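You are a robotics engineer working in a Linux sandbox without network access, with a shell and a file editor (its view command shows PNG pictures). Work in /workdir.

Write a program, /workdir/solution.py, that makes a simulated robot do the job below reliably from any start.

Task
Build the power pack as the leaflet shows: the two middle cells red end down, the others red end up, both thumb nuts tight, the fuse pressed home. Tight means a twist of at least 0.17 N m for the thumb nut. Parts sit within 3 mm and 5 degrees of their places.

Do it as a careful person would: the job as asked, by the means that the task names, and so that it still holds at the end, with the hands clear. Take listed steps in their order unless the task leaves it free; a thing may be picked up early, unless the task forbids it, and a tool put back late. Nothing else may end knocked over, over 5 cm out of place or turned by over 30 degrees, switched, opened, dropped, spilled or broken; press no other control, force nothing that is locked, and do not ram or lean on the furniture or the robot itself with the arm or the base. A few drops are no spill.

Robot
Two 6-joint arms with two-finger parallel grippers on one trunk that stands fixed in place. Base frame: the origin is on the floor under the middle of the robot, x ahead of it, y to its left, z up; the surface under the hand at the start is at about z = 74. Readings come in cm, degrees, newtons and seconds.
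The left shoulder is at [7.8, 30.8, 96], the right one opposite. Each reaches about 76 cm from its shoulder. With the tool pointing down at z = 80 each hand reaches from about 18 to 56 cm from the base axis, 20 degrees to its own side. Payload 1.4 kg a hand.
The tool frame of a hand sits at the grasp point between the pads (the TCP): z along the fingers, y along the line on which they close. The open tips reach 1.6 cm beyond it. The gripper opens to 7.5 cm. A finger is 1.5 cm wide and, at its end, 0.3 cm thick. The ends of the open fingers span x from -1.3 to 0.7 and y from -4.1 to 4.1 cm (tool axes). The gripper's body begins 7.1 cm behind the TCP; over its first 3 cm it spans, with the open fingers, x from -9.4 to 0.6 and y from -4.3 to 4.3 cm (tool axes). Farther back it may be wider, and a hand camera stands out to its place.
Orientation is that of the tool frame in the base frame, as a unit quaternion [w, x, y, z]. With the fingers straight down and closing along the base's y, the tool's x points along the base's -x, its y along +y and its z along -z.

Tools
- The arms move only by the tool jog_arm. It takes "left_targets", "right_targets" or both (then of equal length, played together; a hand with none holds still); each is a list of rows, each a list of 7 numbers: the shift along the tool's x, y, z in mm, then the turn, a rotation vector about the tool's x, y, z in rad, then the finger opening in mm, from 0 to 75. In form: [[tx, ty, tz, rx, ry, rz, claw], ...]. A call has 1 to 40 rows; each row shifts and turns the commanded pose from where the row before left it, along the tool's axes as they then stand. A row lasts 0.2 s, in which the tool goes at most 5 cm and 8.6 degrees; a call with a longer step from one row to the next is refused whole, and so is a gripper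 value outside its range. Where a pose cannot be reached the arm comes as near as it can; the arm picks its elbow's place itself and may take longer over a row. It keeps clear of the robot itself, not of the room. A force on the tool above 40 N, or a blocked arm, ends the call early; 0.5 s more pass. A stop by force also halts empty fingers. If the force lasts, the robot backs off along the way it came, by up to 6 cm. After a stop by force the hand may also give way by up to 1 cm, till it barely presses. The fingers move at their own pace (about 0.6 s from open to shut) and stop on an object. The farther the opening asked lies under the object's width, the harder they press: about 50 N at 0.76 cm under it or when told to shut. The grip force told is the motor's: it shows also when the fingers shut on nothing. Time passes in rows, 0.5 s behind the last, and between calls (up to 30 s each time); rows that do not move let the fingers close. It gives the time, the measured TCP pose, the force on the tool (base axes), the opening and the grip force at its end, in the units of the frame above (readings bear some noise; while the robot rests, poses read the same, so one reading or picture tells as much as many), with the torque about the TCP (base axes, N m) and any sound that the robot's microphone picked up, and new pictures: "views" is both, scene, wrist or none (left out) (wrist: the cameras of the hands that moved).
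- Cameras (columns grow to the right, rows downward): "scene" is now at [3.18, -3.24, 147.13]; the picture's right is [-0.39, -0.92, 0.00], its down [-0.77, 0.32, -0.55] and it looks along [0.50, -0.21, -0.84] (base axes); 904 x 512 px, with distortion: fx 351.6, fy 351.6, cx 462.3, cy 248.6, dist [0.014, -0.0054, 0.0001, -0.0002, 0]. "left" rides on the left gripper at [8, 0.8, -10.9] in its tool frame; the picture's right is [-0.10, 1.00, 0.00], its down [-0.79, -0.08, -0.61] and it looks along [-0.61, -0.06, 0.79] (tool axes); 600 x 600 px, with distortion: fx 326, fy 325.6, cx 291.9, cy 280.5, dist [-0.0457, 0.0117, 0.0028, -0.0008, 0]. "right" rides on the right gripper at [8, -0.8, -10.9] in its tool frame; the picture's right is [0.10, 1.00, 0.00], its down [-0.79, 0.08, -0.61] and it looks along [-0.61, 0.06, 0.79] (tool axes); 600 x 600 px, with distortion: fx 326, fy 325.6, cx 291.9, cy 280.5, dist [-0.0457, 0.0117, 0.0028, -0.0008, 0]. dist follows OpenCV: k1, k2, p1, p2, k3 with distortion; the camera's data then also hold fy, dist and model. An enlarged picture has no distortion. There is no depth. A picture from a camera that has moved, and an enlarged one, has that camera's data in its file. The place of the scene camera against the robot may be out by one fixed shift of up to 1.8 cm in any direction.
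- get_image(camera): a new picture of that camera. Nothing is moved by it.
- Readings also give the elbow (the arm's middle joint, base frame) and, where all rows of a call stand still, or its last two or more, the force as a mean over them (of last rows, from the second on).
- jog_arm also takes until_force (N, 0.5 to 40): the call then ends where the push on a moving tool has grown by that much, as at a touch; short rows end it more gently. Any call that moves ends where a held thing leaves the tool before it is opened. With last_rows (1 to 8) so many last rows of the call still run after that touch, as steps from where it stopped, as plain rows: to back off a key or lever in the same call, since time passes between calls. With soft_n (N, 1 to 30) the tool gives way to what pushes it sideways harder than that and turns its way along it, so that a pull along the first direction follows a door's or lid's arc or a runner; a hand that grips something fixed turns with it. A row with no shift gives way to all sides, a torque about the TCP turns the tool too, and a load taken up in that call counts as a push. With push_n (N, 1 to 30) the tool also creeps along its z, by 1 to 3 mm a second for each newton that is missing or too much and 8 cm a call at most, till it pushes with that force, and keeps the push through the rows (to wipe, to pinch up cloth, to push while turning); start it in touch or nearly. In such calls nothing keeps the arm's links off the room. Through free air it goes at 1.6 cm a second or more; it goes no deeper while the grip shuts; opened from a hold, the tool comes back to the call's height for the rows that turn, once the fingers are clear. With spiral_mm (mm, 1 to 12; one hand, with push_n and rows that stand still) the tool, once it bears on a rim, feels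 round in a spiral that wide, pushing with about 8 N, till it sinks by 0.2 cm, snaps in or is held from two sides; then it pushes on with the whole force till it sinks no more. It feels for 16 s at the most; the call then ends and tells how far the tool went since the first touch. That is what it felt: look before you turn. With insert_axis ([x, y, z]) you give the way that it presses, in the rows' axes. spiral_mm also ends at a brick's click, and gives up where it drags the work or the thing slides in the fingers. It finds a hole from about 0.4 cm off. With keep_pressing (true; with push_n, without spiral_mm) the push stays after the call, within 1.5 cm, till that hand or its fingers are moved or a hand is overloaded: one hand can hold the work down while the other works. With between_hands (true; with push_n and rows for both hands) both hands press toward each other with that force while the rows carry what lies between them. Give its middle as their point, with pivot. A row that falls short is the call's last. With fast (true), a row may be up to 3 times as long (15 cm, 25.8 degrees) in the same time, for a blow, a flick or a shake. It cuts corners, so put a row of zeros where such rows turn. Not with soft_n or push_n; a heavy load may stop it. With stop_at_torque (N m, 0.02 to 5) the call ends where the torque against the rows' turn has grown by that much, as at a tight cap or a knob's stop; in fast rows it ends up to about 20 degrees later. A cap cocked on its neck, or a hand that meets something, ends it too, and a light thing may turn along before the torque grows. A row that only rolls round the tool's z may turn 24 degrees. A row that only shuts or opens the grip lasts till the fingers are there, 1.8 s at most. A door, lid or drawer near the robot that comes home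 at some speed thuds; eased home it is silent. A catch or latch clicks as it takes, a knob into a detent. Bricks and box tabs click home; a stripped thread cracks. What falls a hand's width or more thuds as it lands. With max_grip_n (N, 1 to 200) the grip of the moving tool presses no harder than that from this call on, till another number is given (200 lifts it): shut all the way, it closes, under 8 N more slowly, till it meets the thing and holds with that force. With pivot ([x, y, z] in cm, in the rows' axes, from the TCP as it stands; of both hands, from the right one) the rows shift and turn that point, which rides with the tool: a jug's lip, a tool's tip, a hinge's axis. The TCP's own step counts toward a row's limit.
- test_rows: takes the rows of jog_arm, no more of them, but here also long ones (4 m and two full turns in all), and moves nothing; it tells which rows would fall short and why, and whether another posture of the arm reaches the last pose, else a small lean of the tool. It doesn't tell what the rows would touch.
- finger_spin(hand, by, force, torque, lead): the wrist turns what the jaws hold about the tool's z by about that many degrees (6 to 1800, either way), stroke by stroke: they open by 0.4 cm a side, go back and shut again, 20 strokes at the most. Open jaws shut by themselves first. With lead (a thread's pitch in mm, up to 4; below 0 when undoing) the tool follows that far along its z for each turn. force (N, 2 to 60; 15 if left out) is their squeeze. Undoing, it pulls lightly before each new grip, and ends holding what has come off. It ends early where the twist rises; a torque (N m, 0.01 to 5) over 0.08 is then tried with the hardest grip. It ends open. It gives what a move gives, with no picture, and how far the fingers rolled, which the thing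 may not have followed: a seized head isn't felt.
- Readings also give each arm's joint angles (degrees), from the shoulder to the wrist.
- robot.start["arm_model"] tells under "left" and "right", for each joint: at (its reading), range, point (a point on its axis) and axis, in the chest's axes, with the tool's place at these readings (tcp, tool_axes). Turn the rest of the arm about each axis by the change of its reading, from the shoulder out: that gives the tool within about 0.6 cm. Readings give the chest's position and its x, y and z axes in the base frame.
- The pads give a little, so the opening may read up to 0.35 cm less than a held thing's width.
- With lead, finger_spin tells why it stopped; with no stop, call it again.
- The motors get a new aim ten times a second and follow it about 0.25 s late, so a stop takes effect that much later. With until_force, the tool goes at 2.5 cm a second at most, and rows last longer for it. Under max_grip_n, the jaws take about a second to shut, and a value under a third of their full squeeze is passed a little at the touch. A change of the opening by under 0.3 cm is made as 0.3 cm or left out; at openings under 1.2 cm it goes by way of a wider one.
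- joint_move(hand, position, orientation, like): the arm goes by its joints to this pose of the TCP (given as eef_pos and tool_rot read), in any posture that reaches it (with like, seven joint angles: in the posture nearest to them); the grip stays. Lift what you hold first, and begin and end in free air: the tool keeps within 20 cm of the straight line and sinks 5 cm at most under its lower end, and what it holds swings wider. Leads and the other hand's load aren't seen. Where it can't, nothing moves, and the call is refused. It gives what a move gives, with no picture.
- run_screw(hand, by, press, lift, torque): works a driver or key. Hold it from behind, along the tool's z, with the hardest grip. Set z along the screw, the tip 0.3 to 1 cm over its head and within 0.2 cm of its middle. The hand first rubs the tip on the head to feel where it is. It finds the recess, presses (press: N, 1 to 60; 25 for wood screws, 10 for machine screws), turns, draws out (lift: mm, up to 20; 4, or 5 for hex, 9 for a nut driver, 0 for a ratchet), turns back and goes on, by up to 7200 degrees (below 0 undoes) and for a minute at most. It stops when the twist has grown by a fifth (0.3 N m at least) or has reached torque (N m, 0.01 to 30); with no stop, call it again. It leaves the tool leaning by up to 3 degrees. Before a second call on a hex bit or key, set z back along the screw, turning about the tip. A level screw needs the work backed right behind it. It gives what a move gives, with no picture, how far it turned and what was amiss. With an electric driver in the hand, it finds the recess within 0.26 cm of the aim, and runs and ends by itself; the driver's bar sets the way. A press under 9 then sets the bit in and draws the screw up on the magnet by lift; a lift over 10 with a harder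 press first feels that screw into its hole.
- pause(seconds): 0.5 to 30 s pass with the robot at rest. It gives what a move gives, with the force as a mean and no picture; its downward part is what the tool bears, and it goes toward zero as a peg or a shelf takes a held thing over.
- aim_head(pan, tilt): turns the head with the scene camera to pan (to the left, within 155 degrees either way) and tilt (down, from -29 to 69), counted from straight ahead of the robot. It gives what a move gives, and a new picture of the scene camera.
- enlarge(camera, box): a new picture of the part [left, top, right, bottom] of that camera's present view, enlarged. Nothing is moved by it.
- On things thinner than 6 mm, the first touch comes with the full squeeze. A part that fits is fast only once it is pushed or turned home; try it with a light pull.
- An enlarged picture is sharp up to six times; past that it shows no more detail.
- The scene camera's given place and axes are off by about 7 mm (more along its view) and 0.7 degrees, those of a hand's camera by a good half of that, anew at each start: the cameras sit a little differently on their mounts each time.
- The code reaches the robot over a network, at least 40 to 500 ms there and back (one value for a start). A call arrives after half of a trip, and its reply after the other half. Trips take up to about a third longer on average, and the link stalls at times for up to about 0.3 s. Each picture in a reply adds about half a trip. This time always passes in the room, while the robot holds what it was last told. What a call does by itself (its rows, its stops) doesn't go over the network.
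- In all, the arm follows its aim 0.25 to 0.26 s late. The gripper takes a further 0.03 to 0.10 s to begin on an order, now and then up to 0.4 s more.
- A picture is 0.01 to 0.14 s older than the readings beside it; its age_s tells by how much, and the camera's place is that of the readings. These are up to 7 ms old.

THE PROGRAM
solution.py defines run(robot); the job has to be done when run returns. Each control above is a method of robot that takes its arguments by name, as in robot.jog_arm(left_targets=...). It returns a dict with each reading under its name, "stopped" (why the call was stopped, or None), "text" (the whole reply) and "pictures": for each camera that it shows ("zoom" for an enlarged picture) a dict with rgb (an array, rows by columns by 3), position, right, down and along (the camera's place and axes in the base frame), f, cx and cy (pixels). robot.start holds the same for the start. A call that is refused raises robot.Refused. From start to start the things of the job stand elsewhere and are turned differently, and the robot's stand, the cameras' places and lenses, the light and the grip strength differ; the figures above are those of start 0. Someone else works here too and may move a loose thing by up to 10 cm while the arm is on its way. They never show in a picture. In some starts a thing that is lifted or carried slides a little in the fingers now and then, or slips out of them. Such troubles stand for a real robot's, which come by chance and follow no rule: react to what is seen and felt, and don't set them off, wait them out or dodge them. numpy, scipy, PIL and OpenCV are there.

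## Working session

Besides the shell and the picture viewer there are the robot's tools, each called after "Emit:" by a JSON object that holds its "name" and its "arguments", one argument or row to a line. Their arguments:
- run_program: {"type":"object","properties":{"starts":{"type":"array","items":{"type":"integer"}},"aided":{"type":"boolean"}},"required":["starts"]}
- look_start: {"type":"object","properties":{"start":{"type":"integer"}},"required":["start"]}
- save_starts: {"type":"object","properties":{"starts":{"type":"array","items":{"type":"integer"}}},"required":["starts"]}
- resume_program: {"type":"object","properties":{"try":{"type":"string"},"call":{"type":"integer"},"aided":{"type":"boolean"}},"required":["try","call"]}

Start 0 reads:
time_s: 0.0
left_eef_pos: [28.34, 42.71, 95.77]
left_tool_rot: [-0.008, -0.005, 1.0, 0.002]
left_force: [-0.7, 0.4, -0.2]
left_ft_torque: [-0.02, -0.02, 0.03]
left_grip_width: 7.49
left_grip_force: 0.1
left_joint angles: [-25.2, 6.2, 0.0, 103.3, 71.2, 90.6, -24.6]
left_elbow: [10.39, 32.11, 122.2]
right_eef_pos: [35.25, -17.54, 96.23]
right_tool_rot: [0.001, -0.004, 1.0, 0.007]
right_force: [-0.5, -0.6, -0.3]
right_ft_torque: [0.0, 0.01, 0.02]
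right_grip_width: 7.49
right_grip_force: 0.0
right_joint angles: [20.1, 18.8, 0.0, 86.6, 74.2, 89.3, 19.6]
right_elbow: [15.9, -26.41, 121.0]
chest position: [-0.0, -0.02, 96.0]
chest axes: [[1.0, 0.0, 0.0], [0.0, 1.0, 0.0], [0.0, 0.0, 1.0]]
head pan, tilt: [-22.6, 57.0]
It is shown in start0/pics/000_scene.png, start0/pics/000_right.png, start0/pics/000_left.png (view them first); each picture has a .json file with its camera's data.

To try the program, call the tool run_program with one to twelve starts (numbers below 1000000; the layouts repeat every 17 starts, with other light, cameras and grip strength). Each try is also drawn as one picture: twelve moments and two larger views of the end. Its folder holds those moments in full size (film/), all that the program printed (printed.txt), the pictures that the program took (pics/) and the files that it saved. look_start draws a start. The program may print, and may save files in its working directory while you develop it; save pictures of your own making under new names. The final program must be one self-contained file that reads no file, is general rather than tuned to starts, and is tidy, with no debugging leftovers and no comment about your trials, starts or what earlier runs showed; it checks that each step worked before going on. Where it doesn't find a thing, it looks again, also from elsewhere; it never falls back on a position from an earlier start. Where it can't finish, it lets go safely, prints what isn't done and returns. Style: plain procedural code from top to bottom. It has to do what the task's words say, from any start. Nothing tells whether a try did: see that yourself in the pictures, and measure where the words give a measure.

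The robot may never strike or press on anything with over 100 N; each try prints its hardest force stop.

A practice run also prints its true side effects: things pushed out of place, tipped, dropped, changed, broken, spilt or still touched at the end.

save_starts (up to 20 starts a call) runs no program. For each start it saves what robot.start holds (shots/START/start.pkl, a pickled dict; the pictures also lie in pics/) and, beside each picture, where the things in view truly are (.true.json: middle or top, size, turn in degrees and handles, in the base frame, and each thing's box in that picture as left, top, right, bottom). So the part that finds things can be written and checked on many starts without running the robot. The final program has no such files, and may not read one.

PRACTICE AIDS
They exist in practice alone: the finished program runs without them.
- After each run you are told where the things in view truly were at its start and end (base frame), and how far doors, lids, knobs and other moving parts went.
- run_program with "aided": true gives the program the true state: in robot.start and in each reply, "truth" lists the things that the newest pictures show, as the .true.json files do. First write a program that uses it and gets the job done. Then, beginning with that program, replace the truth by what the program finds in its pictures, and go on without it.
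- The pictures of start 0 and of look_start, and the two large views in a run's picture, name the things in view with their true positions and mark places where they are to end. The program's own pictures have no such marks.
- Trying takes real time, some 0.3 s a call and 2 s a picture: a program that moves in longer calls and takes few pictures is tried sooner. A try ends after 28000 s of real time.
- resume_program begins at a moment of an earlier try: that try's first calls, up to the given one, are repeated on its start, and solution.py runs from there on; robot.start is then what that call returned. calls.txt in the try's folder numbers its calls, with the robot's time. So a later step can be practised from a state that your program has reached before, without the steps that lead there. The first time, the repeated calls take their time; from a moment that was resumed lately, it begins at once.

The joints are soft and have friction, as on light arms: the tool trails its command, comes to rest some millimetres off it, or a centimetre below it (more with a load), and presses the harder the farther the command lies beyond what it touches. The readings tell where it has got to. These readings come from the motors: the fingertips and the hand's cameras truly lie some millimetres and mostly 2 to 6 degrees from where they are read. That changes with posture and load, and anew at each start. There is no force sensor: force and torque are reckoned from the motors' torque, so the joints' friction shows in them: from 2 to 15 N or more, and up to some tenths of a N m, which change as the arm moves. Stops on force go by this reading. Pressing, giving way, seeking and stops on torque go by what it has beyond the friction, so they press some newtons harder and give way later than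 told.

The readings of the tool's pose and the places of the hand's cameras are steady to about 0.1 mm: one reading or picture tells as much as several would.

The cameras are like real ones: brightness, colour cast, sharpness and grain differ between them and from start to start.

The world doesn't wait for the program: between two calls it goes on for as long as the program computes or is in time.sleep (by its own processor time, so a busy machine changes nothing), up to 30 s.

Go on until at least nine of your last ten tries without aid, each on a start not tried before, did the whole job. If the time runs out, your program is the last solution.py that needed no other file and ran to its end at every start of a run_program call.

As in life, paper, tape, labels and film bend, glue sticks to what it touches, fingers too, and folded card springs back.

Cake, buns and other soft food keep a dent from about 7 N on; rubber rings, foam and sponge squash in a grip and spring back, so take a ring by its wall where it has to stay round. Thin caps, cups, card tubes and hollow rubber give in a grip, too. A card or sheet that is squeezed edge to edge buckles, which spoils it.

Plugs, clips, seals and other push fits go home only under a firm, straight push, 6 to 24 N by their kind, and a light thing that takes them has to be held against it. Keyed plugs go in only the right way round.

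```bash
cd /workdir; ls -laR . | head -50; for f in start0/pics/*.json; do echo $f; cat $f; echo; done; nproc; free -g; python3 -c "import cv2, scipy, numpy; print(cv2.__version__, scipy.__version__, numpy.__version__)"; pip list 2>/dev/null
```

```text
.:
total 16
drwxr-xr-x  4 agent agent 4096 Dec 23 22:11 .
drwxr-xr-x 22 root  root  4096 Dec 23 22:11 ..
drwxr-xr-x  2 agent agent 4096 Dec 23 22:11 pics
drwxr-xr-x  3 agent agent 4096 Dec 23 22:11 start0

./pics:
total 8
drwxr-xr-x 2 agent agent 4096 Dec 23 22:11 .
drwxr-xr-x 4 agent agent 4096 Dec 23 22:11 ..

./start0:
total 12
drwxr-xr-x 3 agent agent 4096 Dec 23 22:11 .
drwxr-xr-x 4 agent agent 4096 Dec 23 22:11 ..
drwxr-xr-x 2 agent agent 4096 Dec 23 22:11 pics

./start0/pics:
total 1528
drwxr-xr-x 2 agent agent   4096 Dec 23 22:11 .
drwxr-xr-x 3 agent agent   4096 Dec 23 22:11 ..
-rw-r--r-- 1 agent agent    274 Jan  1  1970 000_left.json
-rw-r--r-- 1 agent agent 419467 Jan  1  1970 000_left.png
-rw-r--r-- 1 agent agent    275 Jan  1  1970 000_right.json
-rw-r--r-- 1 agent agent 399144 Jan  1  1970 000_right.png
-rw-r--r-- 1 agent agent    274 Jan  1  1970 000_scene.json
-rw-r--r-- 1 agent agent 718567 Jan  1  1970 000_scene.png
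start0/pics/000_left.json
{"position": [20.57, 43.38, 106.92], "right": [0.0874, 0.9962, 0.002], "down": [0.7975, -0.0712, 0.599], "along": [0.5969, -0.0508, -0.8007], "f": 326.0, "cx": 291.9, "cy": 280.5, "fy": 325.6, "dist": [-0.0457, 0.0117, 0.0028, -0.0008, 0], "model": "radial", "age_s": 0.036}
start0/pics/000_right.json
{"position": [27.25, -18.63, 107.13], "right": [-0.1055, 0.9944, 0.012], "down": [0.7853, 0.0759, 0.6145], "along": [0.6101, 0.0742, -0.7888], "f": 326.0, "cx": 291.9, "cy": 280.5, "fy": 325.6, "dist": [-0.0457, 0.0117, 0.0028, -0.0008, 0], "model": "radial", "age_s": 0.026}
start0/pics/000_scene.json
{"position": [3.18, -3.24, 147.13], "right": [-0.3851, -0.9229, 0.0], "down": [-0.7737, 0.3228, -0.5452], "along": [0.5031, -0.2099, -0.8383], "f": 351.6, "cx": 462.3, "cy": 248.6, "fy": 351.6, "dist": [0.014, -0.0054, 0.0001, -0.0002, 0], "model": "radial", "age_s": 0.024}
2
               total        used        free      shared  buff/cache   available
Mem:               3           0           3           0           0           3
Swap:              0           0           0
4.12.0 1.16.1 2.3.5
```

View /workdir/start0/pics/000_scene.png

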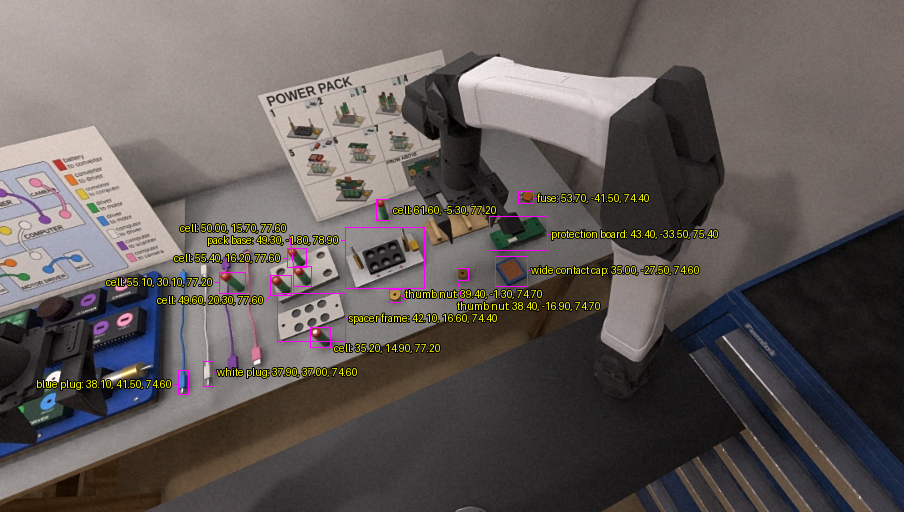

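View /workdir/start0/pics/000_right.png

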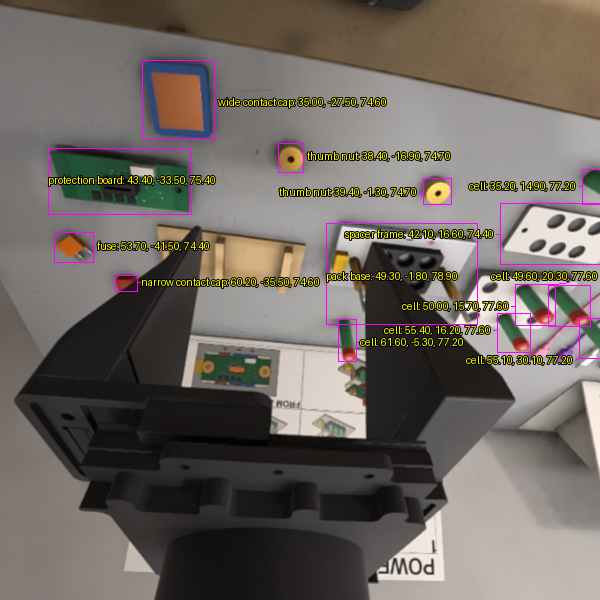

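View /workdir/start0/pics/000_left.png

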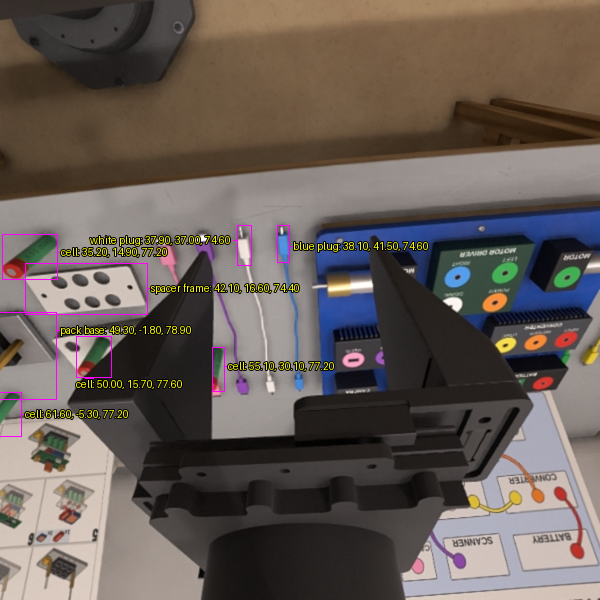

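Emit:
{"name": "save_starts", "arguments": {
  "starts": [0,1,2,3,4,5,6,7,8,9,10,11,12,13,14,15,16]
}}

```text
shots/0: start.pkl, pics/000_scene.true.json, pics/000_right.true.json, pics/000_left.true.json
shots/1: start.pkl, pics/000_scene.true.json, pics/000_right.true.json, pics/000_left.true.json
shots/2: start.pkl, pics/000_scene.true.json, pics/000_right.true.json, pics/000_left.true.json
shots/3: start.pkl, pics/000_scene.true.json, pics/000_right.true.json, pics/000_left.true.json
shots/4: start.pkl, pics/000_scene.true.json, pics/000_right.true.json, pics/000_left.true.json
shots/5: start.pkl, pics/000_scene.true.json, pics/000_right.true.json, pics/000_left.true.json
shots/6: start.pkl, pics/000_scene.true.json, pics/000_right.true.json, pics/000_left.true.json
shots/7: start.pkl, pics/000_scene.true.json, pics/000_right.true.json, pics/000_left.true.json
shots/8: start.pkl, pics/000_scene.true.json, pics/000_right.true.json, pics/000_left.true.json
shots/9: start.pkl, pics/000_scene.true.json, pics/000_right.true.json, pics/000_left.true.json
shots/10: start.pkl, pics/000_scene.true.json, pics/000_right.true.json, pics/000_left.true.json
shots/11: start.pkl, pics/000_scene.true.json, pics/000_right.true.json, pics/000_left.true.json
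shots/12: start.pkl, pics/000_scene.true.json, pics/000_right.true.json, pics/000_left.true.json
shots/13: start.pkl, pics/000_scene.true.json, pics/000_right.true.json, pics/000_left.true.json
shots/14: start.pkl, pics/000_scene.true.json, pics/000_right.true.json, pics/000_left.true.json
shots/15: start.pkl, pics/000_scene.true.json, pics/000_right.true.json, pics/000_left.true.json
shots/16: start.pkl, pics/000_scene.true.json, pics/000_right.true.json, pics/000_left.true.json
```

```bash
cd /workdir; ls -R shots | head -40; cat shots/0/pics/*scene*.true.json 2>/dev/null || find . -name "*.true.json" | head
```

```text
shots:
0
1
10
11
12
13
14
15
16
2
3
4
5
6
7
8
9

shots/0:
pics
start.pkl

shots/0/pics:
000_left.json
000_left.png
000_left.true.json
000_right.json
000_right.png
000_right.true.json
000_scene.json
000_scene.png
000_scene.true.json

shots/1:
pics
start.pkl

shots/1/pics:
000_left.json
{"time_s": 0.0, "things": [{"name": "pack base", "centre": [49.3, -1.8, 78.9], "size": [16.4, 9.0, 9.9], "yaw": -88.0, "tilt": 0, "foot_top_z": [74.0, 83.9], "box": [345, 227, 424, 288]}, {"name": "cell", "centre": [55.1, 30.1, 77.2], "size": [1.8, 1.8, 6.5], "yaw": -114.0, "tilt": 0, "foot_top_z": [74.0, 80.5], "box": [219, 272, 245, 293]}, {"name": "cell", "centre": [55.4, 16.2, 77.6], "size": [1.8, 1.8, 6.5], "yaw": -85.0, "tilt": 0, "foot_top_z": [74.4, 80.9], "box": [287, 248, 306, 267]}, {"name": "cell", "centre": [61.6, -5.3, 77.2], "size": [1.8, 1.8, 6.5], "yaw": -59.0, "tilt": 0, "foot_top_z": [74.0, 80.5], "box": [376, 199, 389, 220]}, {"name": "cell", "centre": [49.6, 20.3, 77.6], "size": [1.8, 1.8, 6.5], "yaw": -85.0, "tilt": 0, "foot_top_z": [74.4, 80.9], "box": [270, 275, 291, 295]}, {"name": "cell", "centre": [50.0, 15.7, 77.6], "size": [1.8, 1.8, 6.5], "yaw":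 -85.0, "tilt": 0, "foot_top_z": [74.4, 80.9], "box": [293, 266, 311, 286]}, {"name": "cell", "centre": [35.2, 14.9, 77.2], "size": [1.8, 1.8, 6.5], "yaw": -122.0, "tilt": 0, "foot_top_z": [74.0, 80.5], "box": [310, 327, 330, 347]}, {"name": "spacer frame", "centre": [42.1, 16.6, 74.4], "size": [13.2, 5.9, 0.8], "yaw": -90.0, "tilt": 0, "foot_top_z": [74.0, 74.8], "box": [277, 293, 345, 341]}, {"name": "wide contact cap", "centre": [35.0, -27.5, 74.6], "size": [5.2, 5.9, 1.2], "yaw": -86.0, "tilt": 0, "foot_top_z": [74.0, 75.2], "box": [495, 256, 527, 286]}, {"name": "narrow contact cap", "centre": [60.2, -35.5, 74.6], "size": [2.5, 5.9, 1.2], "yaw": -81.0, "tilt": 0, "foot_top_z": [74.0, 75.2]}, {"name": "protection board", "centre": [43.4, -33.5, 75.4], "size": [13.2, 5.0, 2.9], "yaw": -89.0, "tilt": 0, "foot_top_z": [74.0, 76.9], "box": [489, 216, 547, 250]}, {"name": "thumb nut", "centre": [39.4, -1.3, 74.7], "size": [2.4, 2.4, 1.4], "yaw": -172.0, "tilt": 0, "foot_top_z": [74.0, 75.4], "box": [389, 289, 401, 302]}, {"name": "thumb nut", "centre": [38.4, -16.9, 74.7], "size": [2.4, 2.4, 1.4], "yaw": 147.0, "tilt": 0, "foot_top_z": [74.0, 75.4], "box": [457, 268, 468, 280]}, {"name": "fuse", "centre": [53.7, -41.5, 74.4], "size": [2.9, 0.9, 3.3], "yaw": -51.0, "tilt": 90, "foot_top_z": [74.0, 74.9], "box": [518, 191, 533, 203]}, {"name": "blue plug", "centre": [38.1, 41.5, 74.6], "size": [1.2, 1.2, 4.6], "yaw": -90.0, "tilt": 90, "foot_top_z": [74.0, 75.2], "box": [178, 370, 188, 394]}, {"name": "white plug", "centre": [37.9, 37.0, 74.6], "size": [1.2, 1.2, 5.0], "yaw": -90.0, "tilt": 90, "foot_top_z": [74.0, 75.2], "box": [203, 361, 213, 386]}]}
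```

```bash
cd /workdir; mkdir -p dev; cat > solution.py <<'EOF'
import numpy as np
def run(robot):
    print({k:(v if k not in('pictures',) else list(v)) for k,v in robot.start.items()})
    r=robot.jog_arm(right_targets=[[0,-40,0,0,0,0,75]]*5, views="none")
    print(r['text'])
    r=robot.aim_head(pan=-5,tilt=45)
    print({k:(v if k not in('pictures',) else {a:list(b) for a,b in v.items()}) for k,v in r.items()})
    for box in ([370,110,620,330],[380,130,500,230],[490,130,610,230],[380,210,500,310],[490,210,610,310]):
        r=robot.enlarge(camera='scene',box=box)
        print(r['text'])
EOF
python3 - <<'EOF'
import json,glob
for s in range(17):
    T={}
    print('--',s)
    t=json.load(open(f'/workdir/shots/{s}/pics/000_scene.true.json'))
    for th in t['things']:
        print('  ',th['name'],th['centre'],th['size'],th['yaw'],th['tilt'],[k for k in th if k not in('name','centre','size','yaw','tilt','foot_top_z','box')])
EOF
```

```text
-- 0
   pack base [49.3, -1.8, 78.9] [16.4, 9.0, 9.9] -88.0 0 []
   cell [55.1, 30.1, 77.2] [1.8, 1.8, 6.5] -114.0 0 []
   cell [55.4, 16.2, 77.6] [1.8, 1.8, 6.5] -85.0 0 []
   cell [61.6, -5.3, 77.2] [1.8, 1.8, 6.5] -59.0 0 []
   cell [49.6, 20.3, 77.6] [1.8, 1.8, 6.5] -85.0 0 []
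   cell [50.0, 15.7, 77.6] [1.8, 1.8, 6.5] -85.0 0 []
   cell [35.2, 14.9, 77.2] [1.8, 1.8, 6.5] -122.0 0 []
   spacer frame [42.1, 16.6, 74.4] [13.2, 5.9, 0.8] -90.0 0 []
   wide contact cap [35.0, -27.5, 74.6] [5.2, 5.9, 1.2] -86.0 0 []
   narrow contact cap [60.2, -35.5, 74.6] [2.5, 5.9, 1.2] -81.0 0 []
   protection board [43.4, -33.5, 75.4] [13.2, 5.0, 2.9] -89.0 0 []
   thumb nut [39.4, -1.3, 74.7] [2.4, 2.4, 1.4] -172.0 0 []
   thumb nut [38.4, -16.9, 74.7] [2.4, 2.4, 1.4] 147.0 0 []
   fuse [53.7, -41.5, 74.4] [2.9, 0.9, 3.3] -51.0 90 []
   blue plug [38.1, 41.5, 74.6] [1.2, 1.2, 4.6] -90.0 90 []
   white plug [37.9, 37.0, 74.6] [1.2, 1.2, 5.0] -90.0 90 []
-- 1
   pack base [50.5, -12.4, 78.9] [16.4, 9.0, 9.9] -14.0 0 []
   cell [58.9, 6.3, 77.2] [1.8, 1.8, 6.5] 147.0 0 []
   cell [49.9, 7.0, 77.6] [1.8, 1.8, 6.5] -97.0 0 []
   cell [49.3, 2.5, 77.6] [1.8, 1.8, 6.5] -97.0 0 []
   cell [45.1, 12.3, 77.6] [1.8, 1.8, 6.5] -97.0 0 []
   cell [44.6, 7.7, 77.6] [1.8, 1.8, 6.5] -97.0 0 []
   cell [31.4, -10.9, 77.2] [1.8, 1.8, 6.5] -178.0 0 []
   spacer frame [34.8, 5.8, 74.4] [13.2, 5.9, 0.8] -90.0 0 []
   wide contact cap [36.1, -18.6, 74.6] [5.2, 5.9, 1.2] -31.0 0 []
   narrow contact cap [48.3, -48.5, 74.6] [2.5, 5.9, 1.2] -46.0 0 []
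   protection board [58.8, -37.6, 75.8] [13.2, 5.0, 2.9] -176.0 31 []
   thumb nut [32.5, -6.1, 74.7] [2.4, 2.4, 1.4] -84.0 0 []
   thumb nut [33.9, -33.0, 74.7] [2.4, 2.4, 1.4] -160.0 0 []
   fuse [37.7, -40.2, 74.4] [2.9, 0.9, 3.3] 47.0 90 []
   blue plug [33.1, 31.5, 74.6] [1.2, 1.2, 4.6] -90.0 90 []
   white plug [32.9, 27.0, 74.6] [1.2, 1.2, 5.0] -90.0 90 []
-- 2
   pack base [44.8, -0.3, 78.9] [16.4, 9.0, 9.9] 173.0 0 []
   cell [40.3, 25.5, 77.2] [1.8, 1.8, 6.5] -93.0 0 []
   cell [46.0, 16.1, 77.6] [1.8, 1.8, 6.5] -92.0 0 []
   cell [45.8, 11.5, 77.6] [1.8, 1.8, 6.5] -92.0 0 []
   cell [40.8, 20.9, 77.6] [1.8, 1.8, 6.5] -92.0 0 []
   cell [40.6, 16.3, 77.6] [1.8, 1.8, 6.5] -92.0 0 []
   cell [25.6, -7.3, 77.2] [1.8, 1.8, 6.5] 10.0 0 []
   spacer frame [31.8, 15.4, 74.4] [13.2, 5.9, 0.8] -80.0 0 []
   wide contact cap [52.6, -19.4, 74.6] [5.2, 5.9, 1.2] 66.0 0 []
   narrow contact cap [30.1, -13.8, 74.6] [2.5, 5.9, 1.2] -133.0 0 []
   protection board [39.7, -24.0, 76.0] [13.2, 5.0, 2.9] -176.0 31 []
   thumb nut [29.0, -24.2, 74.7] [2.4, 2.4, 1.4] -175.0 0 []
   thumb nut [28.9, 3.9, 74.7] [2.4, 2.4, 1.4] -148.0 0 []
   fuse [23.8, -16.0, 74.4] [2.9, 0.9, 3.3] 172.0 90 []
   cell holder [43.3, 16.2, 74.8] [13.2, 9.2, 1.6] -92.0 0 []
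   pink plug [28.2, 28.0, 74.5] [1.7, 1.0, 4.5] -90.0 90 []
-- 3
   pack base [44.0, -2.5, 78.9] [16.4, 9.0, 9.9] -5.0 0 []
   cell [54.5, 18.2, 77.2] [1.8, 1.8, 6.5] 142.0 0 []
   cell [42.7, 13.7, 77.6] [1.8, 1.8, 6.5] -66.0 0 []
   cell [44.6, 9.5, 77.6] [1.8, 1.8, 6.5] -66.0 0 []
   cell [35.9, 15.7, 77.6] [1.8, 1.8, 6.5] -66.0 0 []
   cell [37.8, 11.5, 77.6] [1.8, 1.8, 6.5] -66.0 0 []
   cell [26.3, -17.1, 77.2] [1.8, 1.8, 6.5] 178.0 0 []
   spacer frame [27.0, 12.4, 74.4] [13.2, 5.9, 0.8] -101.0 0 []
   wide contact cap [33.1, -35.3, 74.6] [5.2, 5.9, 1.2] 83.0 0 []
   narrow contact cap [29.8, -21.2, 74.6] [2.5, 5.9, 1.2] 84.0 0 []
   protection board [48.3, -26.8, 75.8] [13.2, 5.0, 2.9] 157.0 8 []
   thumb nut [29.2, -9.3, 74.7] [2.4, 2.4, 1.4] -67.0 0 []
   thumb nut [24.2, -28.0, 74.7] [2.4, 2.4, 1.4] -51.0 0 []
   fuse [43.0, -16.3, 74.4] [2.9, 0.9, 3.3] -83.0 90 []
   board rest [44.1, -30.0, 75.0] [17.5, 7.0, 2.1] -88.0 0 []
   cell holder [40.2, 12.6, 74.8] [13.2, 9.2, 1.6] -66.0 0 []
-- 4
   pack base [54.2, -0.5, 78.9] [16.4, 9.0, 9.9] 159.0 0 []
   cell [59.2, 24.6, 77.2] [1.8, 1.8, 6.5] 85.0 0 []
   cell [55.2, 14.8, 77.6] [1.8, 1.8, 6.5] -90.0 0 []
   cell [55.2, 10.2, 77.6] [1.8, 1.8, 6.5] -90.0 0 []
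   cell [49.8, 19.4, 77.6] [1.8, 1.8, 6.5] -90.0 0 []
   cell [49.8, 14.8, 77.6] [1.8, 1.8, 6.5] -90.0 0 []
   cell [34.2, -8.1, 77.2] [1.8, 1.8, 6.5] -114.0 0 []
   spacer frame [38.2, 17.4, 74.4] [13.2, 5.9, 0.8] -108.0 0 []
   wide contact cap [52.3, -40.0, 74.6] [5.2, 5.9, 1.2] 2.0 0 []
   narrow contact cap [34.3, -15.1, 74.6] [2.5, 5.9, 1.2] -119.0 0 []
   protection board [55.0, -17.2, 76.2] [13.2, 5.0, 2.9] 160.0 0 []
   thumb nut [38.6, 5.9, 74.7] [2.4, 2.4, 1.4] -77.0 0 []
   thumb nut [41.4, -5.9, 74.7] [2.4, 2.4, 1.4] -128.0 0 []
   fuse [41.1, -30.7, 74.4] [2.9, 0.9, 3.3] -139.0 90 []
   blue plug [38.1, 41.5, 74.6] [1.2, 1.2, 4.6] -90.0 90 []
   white plug [37.9, 37.0, 74.6] [1.2, 1.2, 5.0] -90.0 90 []
-- 5
   pack base [59.9, -2.5, 78.9] [16.4, 9.0, 9.9] -84.0 0 []
   cell [64.8, 15.1, 77.2] [1.8, 1.8, 6.5] -48.0 0 []
   cell [60.2, 14.7, 77.2] [1.8, 1.8, 6.5] -79.0 0 []
   cell [54.9, 12.1, 77.6] [1.8, 1.8, 6.5] -90.0 0 []
   cell [40.7, 24.1, 77.2] [1.8, 1.8, 6.5] 64.0 0 []
   cell [49.5, 16.7, 77.6] [1.8, 1.8, 6.5] -90.0 0 []
   cell [34.2, 7.6, 77.2] [1.8, 1.8, 6.5] 117.0 0 []
   spacer frame [34.4, 18.6, 74.4] [13.2, 5.9, 0.8] 93.0 0 []
   wide contact cap [40.8, -28.7, 74.6] [5.2, 5.9, 1.2] -71.0 0 []
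   narrow contact cap [54.2, -36.0, 74.6] [2.5, 5.9, 1.2] 173.0 0 []
   protection board [41.7, 9.5, 75.4] [13.2, 5.0, 2.9] 76.0 0 []
   thumb nut [43.4, -10.7, 74.7] [2.4, 2.4, 1.4] -44.0 0 []
   thumb nut [41.1, -15.8, 74.7] [2.4, 2.4, 1.4] -126.0 0 []
   fuse [34.0, -13.0, 74.4] [2.9, 0.9, 3.3] -175.0 90 []
   blue plug [38.1, 41.5, 74.6] [1.2, 1.2, 4.6] -90.0 90 []
   white plug [37.9, 37.0, 74.6] [1.2, 1.2, 5.0] -90.0 90 []
-- 6
   pack base [50.5, -1.5, 78.9] [16.4, 9.0, 9.9] -90.0 0 []
   cell [59.9, 24.2, 77.2] [1.8, 1.8, 6.5] 49.0 0 []
   cell [54.9, 16.7, 77.6] [1.8, 1.8, 6.5] -90.0 0 []
   cell [59.3, -2.8, 77.2] [1.8, 1.8, 6.5] 88.0 0 []
   cell [47.3, 24.7, 77.2] [1.8, 1.8, 6.5] -94.0 0 []
   cell [49.5, 16.7, 77.6] [1.8, 1.8, 6.5] -90.0 0 []
   cell [34.6, -8.1, 77.2] [1.8, 1.8, 6.5] -60.0 0 []
   spacer frame [37.7, 16.3, 74.4] [13.2, 5.9, 0.8] -115.0 0 []
   wide contact cap [61.3, -9.6, 74.6] [5.2, 5.9, 1.2] 108.0 0 []
   narrow contact cap [35.8, -21.8, 74.6] [2.5, 5.9, 1.2] 117.0 0 []
   protection board [51.5, -19.0, 76.2] [13.2, 5.0, 2.9] -97.0 0 []
   thumb nut [35.7, 1.8, 74.7] [2.4, 2.4, 1.4] 167.0 0 []
   thumb nut [40.4, 1.3, 74.7] [2.4, 2.4, 1.4] -76.0 0 []
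   fuse [42.7, -22.0, 74.4] [2.9, 0.9, 3.3] -153.0 90 []
   blue plug [38.1, 41.5, 74.6] [1.2, 1.2, 4.6] -90.0 90 []
   white plug [37.9, 37.0, 74.6] [1.2, 1.2, 5.0] -90.0 90 []
-- 7
   pack base [49.7, -0.4, 78.9] [16.4, 9.0, 9.9] -82.0 0 []
   cell [62.8, 22.2, 77.2] [1.8, 1.8, 6.5] -151.0 0 []
   cell [56.6, 17.1, 77.6] [1.8, 1.8, 6.5] -86.0 0 []
   cell [60.2, 6.7, 77.2] [1.8, 1.8, 6.5] -150.0 0 []
   cell [50.9, 21.4, 77.6] [1.8, 1.8, 6.5] -86.0 0 []
   cell [51.2, 16.8, 77.6] [1.8, 1.8, 6.5] -86.0 0 []
   cell [40.1, 0.1, 77.2] [1.8, 1.8, 6.5] -159.0 0 []
   spacer frame [41.0, 17.0, 74.4] [13.2, 5.9, 0.8] -88.0 0 []
   wide contact cap [39.7, -23.7, 74.6] [5.2, 5.9, 1.2] -51.0 0 []
   narrow contact cap [33.8, 10.0, 74.6] [2.5, 5.9, 1.2] -9.0 0 []
   protection board [58.7, -32.3, 75.4] [13.2, 5.0, 2.9] -124.0 0 []
   thumb nut [35.8, -10.3, 74.7] [2.4, 2.4, 1.4] 106.0 0 []
   thumb nut [36.6, -4.4, 74.7] [2.4, 2.4, 1.4] -88.0 0 []
   fuse [39.3, -15.7, 74.4] [2.9, 0.9, 3.3] -76.0 90 []
   blue plug [38.1, 41.5, 74.6] [1.2, 1.2, 4.6] -90.0 90 []
   white plug [37.9, 37.0, 74.6] [1.2, 1.2, 5.0] -90.0 90 []
-- 8
   pack base [45.5, -1.5, 78.9] [16.4, 9.0, 9.9] -90.0 0 []
   cell [60.0, 15.3, 77.2] [1.8, 1.8, 6.5] 19.0 0 []
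   cell [49.9, 16.7, 77.6] [1.8, 1.8, 6.5] -90.0 0 []
   cell [59.7, 7.4, 77.2] [1.8, 1.8, 6.5] 151.0 0 []
   cell [45.0, 26.3, 77.2] [1.8, 1.8, 6.5] 175.0 0 []
   cell [44.5, 16.7, 77.6] [1.8, 1.8, 6.5] -90.0 0 []
   cell [35.8, 0.7, 77.2] [1.8, 1.8, 6.5] 41.0 0 []
   spacer frame [34.3, 22.3, 74.4] [13.2, 5.9, 0.8] 178.0 0 []
   wide contact cap [56.1, -14.3, 74.6] [5.2, 5.9, 1.2] -17.0 0 []
   narrow contact cap [35.9, -24.1, 74.6] [2.5, 5.9, 1.2] 45.0 0 []
   protection board [55.3, -31.1, 75.4] [13.2, 5.0, 2.9] -88.0 0 []
   thumb nut [31.6, -13.9, 74.7] [2.4, 2.4, 1.4] 46.0 0 []
   thumb nut [32.9, -7.8, 74.7] [2.4, 2.4, 1.4] 83.0 0 []
   fuse [36.5, -34.6, 74.4] [2.9, 0.9, 3.3] 116.0 90 []
   board rest [47.2, -22.2, 75.0] [17.5, 7.0, 2.1] -90.0 0 []
   cell holder [47.2, 16.7, 74.8] [13.2, 9.2, 1.6] -90.0 0 []
-- 9
   pack base [36.7, -3.4, 78.9] [16.4, 9.0, 9.9] -87.0 0 []
   cell [38.5, 26.1, 77.2] [1.8, 1.8, 6.5] 122.0 0 []
   cell [44.0, 13.4, 77.6] [1.8, 1.8, 6.5] -102.0 0 []
   cell [43.1, 8.9, 77.6] [1.8, 1.8, 6.5] -102.0 0 []
   cell [39.7, 19.0, 77.6] [1.8, 1.8, 6.5] -102.0 0 []
   cell [38.7, 14.5, 77.6] [1.8, 1.8, 6.5] -102.0 0 []
   cell [25.5, -0.1, 77.2] [1.8, 1.8, 6.5] 32.0 0 []
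   spacer frame [23.7, 17.6, 74.4] [13.2, 5.9, 0.8] -92.0 0 []
   wide contact cap [47.0, -6.9, 74.6] [5.2, 5.9, 1.2] 167.0 0 []
   narrow contact cap [29.0, -15.8, 74.6] [2.5, 5.9, 1.2] 83.0 0 []
   protection board [35.1, -40.3, 75.4] [13.2, 5.0, 2.9] -60.0 0 []
   thumb nut [20.6, 3.2, 74.7] [2.4, 2.4, 1.4] -110.0 0 []
   thumb nut [30.3, -27.0, 74.7] [2.4, 2.4, 1.4] 180.0 0 []
   fuse [47.7, -25.0, 74.4] [2.9, 0.9, 3.3] -97.0 90 []
   board rest [37.2, -22.2, 75.0] [17.5, 7.0, 2.1] -90.0 0 []
   cell holder [41.4, 14.0, 74.8] [13.2, 9.2, 1.6] -102.0 0 []
-- 10
   pack base [56.0, 1.4, 78.9] [16.4, 9.0, 9.9] 165.0 0 []
   cell [64.7, 24.5, 77.2] [1.8, 1.8, 6.5] -93.0 0 []
   cell [53.6, 16.0, 77.6] [1.8, 1.8, 6.5] -90.0 0 []
   cell [53.6, 11.4, 77.6] [1.8, 1.8, 6.5] -90.0 0 []
   cell [40.7, 22.5, 77.2] [1.8, 1.8, 6.5] 8.0 0 []
   cell [48.2, 16.0, 77.6] [1.8, 1.8, 6.5] -90.0 0 []
   cell [43.5, -9.7, 77.2] [1.8, 1.8, 6.5] 118.0 0 []
   spacer frame [37.6, 12.7, 74.4] [13.2, 5.9, 0.8] -105.0 0 []
   wide contact cap [39.1, -16.8, 74.6] [5.2, 5.9, 1.2] 149.0 0 []
   narrow contact cap [42.2, -26.6, 74.6] [2.5, 5.9, 1.2] -54.0 0 []
   protection board [62.3, -18.2, 75.4] [13.2, 5.0, 2.9] -89.0 0 []
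   thumb nut [42.3, -2.7, 74.7] [2.4, 2.4, 1.4] -41.0 0 []
   thumb nut [37.1, -0.8, 74.7] [2.4, 2.4, 1.4] 178.0 0 []
   fuse [34.0, -24.7, 74.4] [2.9, 0.9, 3.3] -119.0 90 []
   blue plug [38.1, 41.5, 74.6] [1.2, 1.2, 4.6] -90.0 90 []
   white plug [37.9, 37.0, 74.6] [1.2, 1.2, 5.0] -90.0 90 []
-- 11
   pack base [55.7, 0.2, 78.9] [16.4, 9.0, 9.9] -167.0 0 []
   cell [64.0, 22.8, 77.2] [1.8, 1.8, 6.5] -36.0 0 []
   cell [57.3, 16.6, 77.6] [1.8, 1.8, 6.5] -98.0 0 []
   cell [56.6, 12.0, 77.6] [1.8, 1.8, 6.5] -98.0 0 []
   cell [52.6, 21.9, 77.6] [1.8, 1.8, 6.5] -98.0 0 []
   cell [51.9, 17.3, 77.6] [1.8, 1.8, 6.5] -98.0 0 []
   cell [37.3, -0.4, 77.2] [1.8, 1.8, 6.5] 151.0 0 []
   spacer frame [40.7, 14.6, 74.4] [13.2, 5.9, 0.8] -93.0 0 []
   wide contact cap [44.6, -20.4, 74.6] [5.2, 5.9, 1.2] 151.0 0 []
   narrow contact cap [61.6, -13.4, 74.6] [2.5, 5.9, 1.2] 8.0 0 []
   protection board [43.7, -32.9, 75.4] [13.2, 5.0, 2.9] -72.0 0 []
   thumb nut [33.7, -24.3, 74.7] [2.4, 2.4, 1.4] 82.0 0 []
   thumb nut [38.2, -6.4, 74.7] [2.4, 2.4, 1.4] -63.0 0 []
   fuse [48.3, -16.4, 74.4] [2.9, 0.9, 3.3] 114.0 90 []
   blue plug [38.1, 41.5, 74.6] [1.2, 1.2, 4.6] -90.0 90 []
   white plug [37.9, 37.0, 74.6] [1.2, 1.2, 5.0] -90.0 90 []
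-- 12
   pack base [46.6, -2.9, 78.9] [16.4, 9.0, 9.9] -95.0 0 []
   cell [59.2, 20.4, 77.2] [1.8, 1.8, 6.5] -17.0 0 []
   cell [50.8, 16.9, 77.6] [1.8, 1.8, 6.5] -60.0 0 []
   cell [58.1, 2.8, 77.2] [1.8, 1.8, 6.5] -175.0 0 []
   cell [43.8, 18.3, 77.6] [1.8, 1.8, 6.5] -60.0 0 []
   cell [46.1, 14.3, 77.6] [1.8, 1.8, 6.5] -60.0 0 []
   cell [35.0, 3.2, 77.2] [1.8, 1.8, 6.5] -18.0 0 []
   spacer frame [33.0, 17.9, 74.4] [13.2, 5.9, 0.8] -99.0 0 []
   wide contact cap [36.8, -23.0, 74.6] [5.2, 5.9, 1.2] -159.0 0 []
   narrow contact cap [57.3, -2.8, 74.6] [2.5, 5.9, 1.2] 3.0 0 []
   protection board [50.8, -23.0, 75.9] [13.2, 5.0, 2.9] 164.0 27 []
   thumb nut [30.7, -12.0, 74.7] [2.4, 2.4, 1.4] 113.0 0 []
   thumb nut [35.8, -13.3, 74.7] [2.4, 2.4, 1.4] 83.0 0 []
   fuse [39.6, -35.6, 74.4] [2.9, 0.9, 3.3] -25.0 90 []
   blue plug [33.1, 41.5, 74.6] [1.2, 1.2, 4.6] -90.0 90 []
   white plug [32.9, 37.0, 74.6] [1.2, 1.2, 5.0] -90.0 90 []
-- 13
   pack base [49.9, -5.7, 78.9] [16.4, 9.0, 9.9] -135.0 0 []
   cell [57.5, 10.1, 77.2] [1.8, 1.8, 6.5] -85.0 0 []
   cell [49.3, 12.3, 77.6] [1.8, 1.8, 6.5] -94.0 0 []
   cell [49.0, 7.7, 77.6] [1.8, 1.8, 6.5] -94.0 0 []
   cell [44.3, 17.3, 77.6] [1.8, 1.8, 6.5] -94.0 0 []
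   cell [43.9, 12.7, 77.6] [1.8, 1.8, 6.5] -94.0 0 []
   cell [29.2, -7.6, 77.2] [1.8, 1.8, 6.5] 85.0 0 []
   spacer frame [31.3, 9.0, 74.4] [13.2, 5.9, 0.8] -100.0 0 []
   wide contact cap [31.2, -38.9, 74.6] [5.2, 5.9, 1.2] -83.0 0 []
   protection board [35.8, -23.8, 75.4] [13.2, 5.0, 2.9] -116.0 0 []
   thumb nut [35.5, -2.7, 74.7] [2.4, 2.4, 1.4] -9.0 0 []
   thumb nut [37.7, -11.8, 74.7] [2.4, 2.4, 1.4] 175.0 0 []
   fuse [54.1, -18.3, 74.4] [2.9, 0.9, 3.3] 7.0 90 []
   blue plug [33.1, 36.5, 74.6] [1.2, 1.2, 4.6] -90.0 90 []
   white plug [32.9, 32.0, 74.6] [1.2, 1.2, 5.0] -90.0 90 []
   purple plug [33.2, 27.5, 74.5] [1.7, 1.0, 4.5] -90.0 90 []
-- 14
   pack base [34.4, -0.1, 78.9] [16.4, 9.0, 9.9] -90.0 0 []
   cell [47.2, 15.1, 77.2] [1.8, 1.8, 6.5] -154.0 0 []
   cell [43.3, 15.0, 77.2] [1.8, 1.8, 6.5] -141.0 0 []
   cell [46.4, 4.1, 77.2] [1.8, 1.8, 6.5] 58.0 0 []
   cell [34.7, 21.7, 77.6] [1.8, 1.8, 6.5] -90.0 0 []
   cell [34.7, 17.1, 77.6] [1.8, 1.8, 6.5] -90.0 0 []
   cell [34.7, 12.5, 77.6] [1.8, 1.8, 6.5] -90.0 0 []
   spacer frame [22.6, 15.0, 74.4] [13.2, 5.9, 0.8] -74.0 0 []
   wide contact cap [37.4, -33.6, 74.6] [5.2, 5.9, 1.2] 98.0 0 []
   narrow contact cap [45.1, -4.2, 74.6] [2.5, 5.9, 1.2] -157.0 0 []
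   protection board [34.6, -20.3, 76.2] [13.2, 5.0, 2.9] -31.0 4 []
   thumb nut [21.2, -2.6, 74.7] [2.4, 2.4, 1.4] -70.0 0 []
   thumb nut [23.1, -7.1, 74.7] [2.4, 2.4, 1.4] -83.0 0 []
   fuse [22.2, -30.8, 74.4] [2.9, 0.9, 3.3] -86.0 90 []
   board rest [32.8, -19.5, 75.0] [17.5, 7.0, 2.1] -101.0 0 []
   cell holder [37.4, 17.1, 74.8] [13.2, 9.2, 1.6] -90.0 0 []
-- 15
   pack base [59.4, -2.3, 78.9] [16.4, 9.0, 9.9] 86.0 0 []
   cell [64.8, 12.4, 77.2] [1.8, 1.8, 6.5] -142.0 0 []
   cell [56.6, 16.4, 77.6] [1.8, 1.8, 6.5] -109.0 0 []
   cell [55.1, 12.0, 77.6] [1.8, 1.8, 6.5] -109.0 0 []
   cell [52.9, 22.5, 77.6] [1.8, 1.8, 6.5] -109.0 0 []
   cell [51.4, 18.1, 77.6] [1.8, 1.8, 6.5] -109.0 0 []
   cell [37.8, -7.4, 77.2] [1.8, 1.8, 6.5] -51.0 0 []
   spacer frame [41.4, 16.1, 74.4] [13.2, 5.9, 0.8] -88.0 0 []
   wide contact cap [37.5, -16.1, 74.6] [5.2, 5.9, 1.2] -53.0 0 []
   narrow contact cap [37.6, -23.7, 74.6] [2.5, 5.9, 1.2] 103.0 0 []
   protection board [50.4, -39.9, 75.4] [13.2, 5.0, 2.9] -39.0 0 []
   thumb nut [49.6, 2.5, 74.7] [2.4, 2.4, 1.4] -15.0 0 []
   thumb nut [44.9, 3.9, 74.7] [2.4, 2.4, 1.4] -62.0 0 []
   fuse [53.4, -14.6, 74.6] [2.9, 0.9, 3.3] 14.0 95 []
   board rest [48.0, -20.5, 75.0] [17.5, 7.0, 2.1] -93.0 0 []
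   blue plug [38.1, 41.5, 74.6] [1.2, 1.2, 4.6] -90.0 90 []
-- 16
   pack base [51.8, -2.5, 78.9] [16.4, 9.0, 9.9] -134.0 0 []
   cell [55.4, 15.1, 77.2] [1.8, 1.8, 6.5] -79.0 0 []
   cell [49.0, 17.8, 77.6] [1.8, 1.8, 6.5] -92.0 0 []
   cell [48.9, 13.2, 77.6] [1.8, 1.8, 6.5] -92.0 0 []
   cell [43.7, 22.6, 77.6] [1.8, 1.8, 6.5] -92.0 0 []
   cell [43.6, 18.0, 77.6] [1.8, 1.8, 6.5] -92.0 0 []
   cell [31.2, -0.1, 77.2] [1.8, 1.8, 6.5] 94.0 0 []
   spacer frame [30.9, 10.5, 74.4] [13.2, 5.9, 0.8] -93.0 0 []
   wide contact cap [48.8, -38.0, 74.6] [5.2, 5.9, 1.2] 151.0 0 []
   narrow contact cap [33.1, -37.5, 74.6] [2.5, 5.9, 1.2] 166.0 0 []
   protection board [55.8, -21.9, 75.4] [13.2, 5.0, 2.9] -85.0 0 []
   thumb nut [40.0, -23.3, 74.7] [2.4, 2.4, 1.4] -134.0 0 []
   thumb nut [38.4, 5.2, 74.7] [2.4, 2.4, 1.4] -71.0 0 []
   fuse [30.7, -29.3, 74.4] [2.9, 0.9, 3.3] 133.0 90 []
   blue plug [33.1, 41.5, 74.6] [1.2, 1.2, 4.6] -90.0 90 []
   white plug [32.9, 37.0, 74.6] [1.2, 1.2, 5.0] -90.0 90 []
```

Emit:
{"name": "run_program", "arguments": {
  "starts": [0]
}}

```text
start 0: the program ran to its end; ended at 5 s after 7 calls; force stops 0; side effects: none; picture: runs/002_start0/film.png
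truly, at the start (base frame, cm): pack base middle [49.3, -1.8, 78.9], turned -88.0 degrees; cell middle [55.1, 30.1, 77.2], turned -114.0 degrees; cell middle [55.4, 16.2, 77.6], turned -85.0 degrees; cell middle [61.6, -5.3, 77.2], turned -59.0 degrees; cell middle [49.6, 20.3, 77.6], turned -85.0 degrees; cell middle [50.0, 15.7, 77.6], turned -85.0 degrees; cell middle [35.2, 14.9, 77.2], turned -122.0 degrees; spacer frame middle [42.1, 16.6, 74.4], turned -90.0 degrees; wide contact cap middle [35.0, -27.5, 74.6], turned -86.0 degrees; narrow contact cap middle [60.2, -35.5, 74.6], turned -81.0 degrees; protection board middle [43.4, -33.5, 75.4], turned -89.0 degrees; thumb nut middle [39.4, -1.3, 74.7], turned -172.0 degrees; thumb nut middle [38.4, -16.9, 74.7], turned 147.0 degrees; fuse middle [53.7, -41.5, 74.4], turned -51.0 degrees; blue plug middle [38.1, 41.5, 74.6], turned -90.0 degrees; white plug middle [37.9, 37.0, 74.6], turned -90.0 degrees
truly, at the end (base frame, cm): pack base middle [49.3, -1.8, 78.9], turned -88.0 degrees; cell middle [55.1, 30.1, 77.2], turned -114.0 degrees; cell middle [55.4, 16.2, 77.6], turned -85.0 degrees; cell middle [61.6, -5.3, 77.2], turned -59.0 degrees; cell middle [49.6, 20.3, 77.6], turned -85.0 degrees; cell middle [50.0, 15.7, 77.6], turned -85.0 degrees; cell middle [35.2, 14.9, 77.2], turned -122.0 degrees; spacer frame middle [42.1, 16.6, 74.4], turned -90.0 degrees; wide contact cap middle [35.0, -27.5, 74.6], turned -86.0 degrees; narrow contact cap middle [60.2, -35.5, 74.6], turned -81.0 degrees; protection board middle [43.4, -33.5, 75.4], turned -89.0 degrees; thumb nut middle [39.4, -1.3, 74.7], turned -172.0 degrees; thumb nut middle [38.4, -16.9, 74.7], turned 147.0 degrees; fuse middle [53.7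, -41.5, 74.4], turned -51.0 degrees; blue plug middle [38.1, 41.5, 74.6], turned -90.0 degrees; white plug middle [37.9, 37.0, 74.6], turned -90.0 degrees
rip_force: 0.1
left_joint angles: [-25.2, 6.2, 0.0, 103.3, 71.3, 90.6, -24.6]
left_elbow: [10.39, 32.11, 122.2]
right_eef_pos: [34.86, -37.21, 95.95]
right_tool_rot: [-0.006, 0.016, 1.0, 0.005]
right_force: [-5.2, 0.9, -2.3]
right_ft_torque: [0.06, 0.03, -0.06]
right_grip_width: 7.49
right_grip_force: 0.0
right_joint angles: [-12.6, 15.9, 0.0, 91.2, 73.7, 89.7, -10.8]
right_elbow: [14.99, -32.01, 121.4]
right joints allow a turn about the tool's z of: [140.0, -110.0]
chest position: [-0.0, -0.03, 96.0]
chest axes: [[1.0, 0.0, 0.0], [0.0, 1.0, 0.0001], [0.0, -0.0001, 1.0]]
head pan, tilt: [-22.6, 57.0]
{'stopped': None, 'text': 'time_s: 3.1\nleft_eef_pos: [28.34, 42.71, 95.77]\nleft_tool_rot: [-0.008, -0.005, 1.0, 0.003]\nleft_force: [-0.6, 0.1, 0.3]\nleft_ft_torque: [0.03, 0.0, 0.0]\nleft_grip_width: 7.49\nleft_grip_force: 0.0\nleft_joint angles: [-25.2, 6.2, 0.0, 103.3, 71.3, 90.6, -24.6]\nleft_elbow: [10.39, 32.11, 122.2]\nright_eef_pos: [34.86, -37.51, 96.0]\nright_tool_rot: [-0.005, 0.001, 1.0, 0.004]\nright_force: [-5.5, 0.7, -2.3]\nright_ft_torque: [-0.04, 0.06, -0.02]\nright_grip_width: 7.49\nright_grip_force: 0.1\nright_joint angles: [-12.9, 15.9, 0.0, 91.1, 73.7, 89.7, -12.8]\nright_elbow: [15.0, -32.1, 121.41]\nchest position: [-0.0, -0.02, 96.0]\nchest axes: [[1.0, 0.0, 0.0], [0.0, 1.0, 0.0], [0.0, 0.0, 1.0]]\nhead pan, tilt: [-5.0, 45.1]', 'time_s': 3.1, 'left_eef_pos': [28.34, 42.71, 95.77], 'left_tool_rot': [-0.008, -0.005, 1.0, 0.003], 'left_force': [-0.6, 0.1, 0.3], 'left_ft_torque': [0.03, 0.0, 0.0], 'left_grip_width': 7.49, 'left_grip_force': 0.0, 'left_joint angles': [-25.2, 6.2, 0.0, 103.3, 71.3, 90.6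, -24.6], 'left_elbow': [10.39, 32.11, 122.2], 'right_eef_pos': [34.86, -37.51, 96.0], 'right_tool_rot': [-0.005, 0.001, 1.0, 0.004], 'right_force': [-5.5, 0.7, -2.3], 'right_ft_torque': [-0.04, 0.06, -0.02], 'right_grip_width': 7.49, 'right_grip_force': 0.1, 'right_joint angles': [-12.9, 15.9, 0.0, 91.1, 73.7, 89.7, -12.8], 'right_elbow': [15.0, -32.1, 121.41], 'chest position': [-0.0, -0.02, 96.0], 'chest axes': [[1.0, 0.0, 0.0], [0.0, 1.0, 0.0], [0.0, 0.0, 1.0]], 'head pan, tilt': [-5.0, 45.1], 'pictures': {'scene': ['position', 'right', 'down', 'along', 'f', 'cx', 'cy', 'fy', 'dist', 'model', 'age_s', 'rgb']}}
2.33 times; it has an f, cx and cy of its own
5.14 times; it has an f, cx and cy of its own
5.14 times; it has an f, cx and cy of its own
5.13 times; it has an f, cx and cy of its own
5.13 times; it has an f, cx and cy of its own
```

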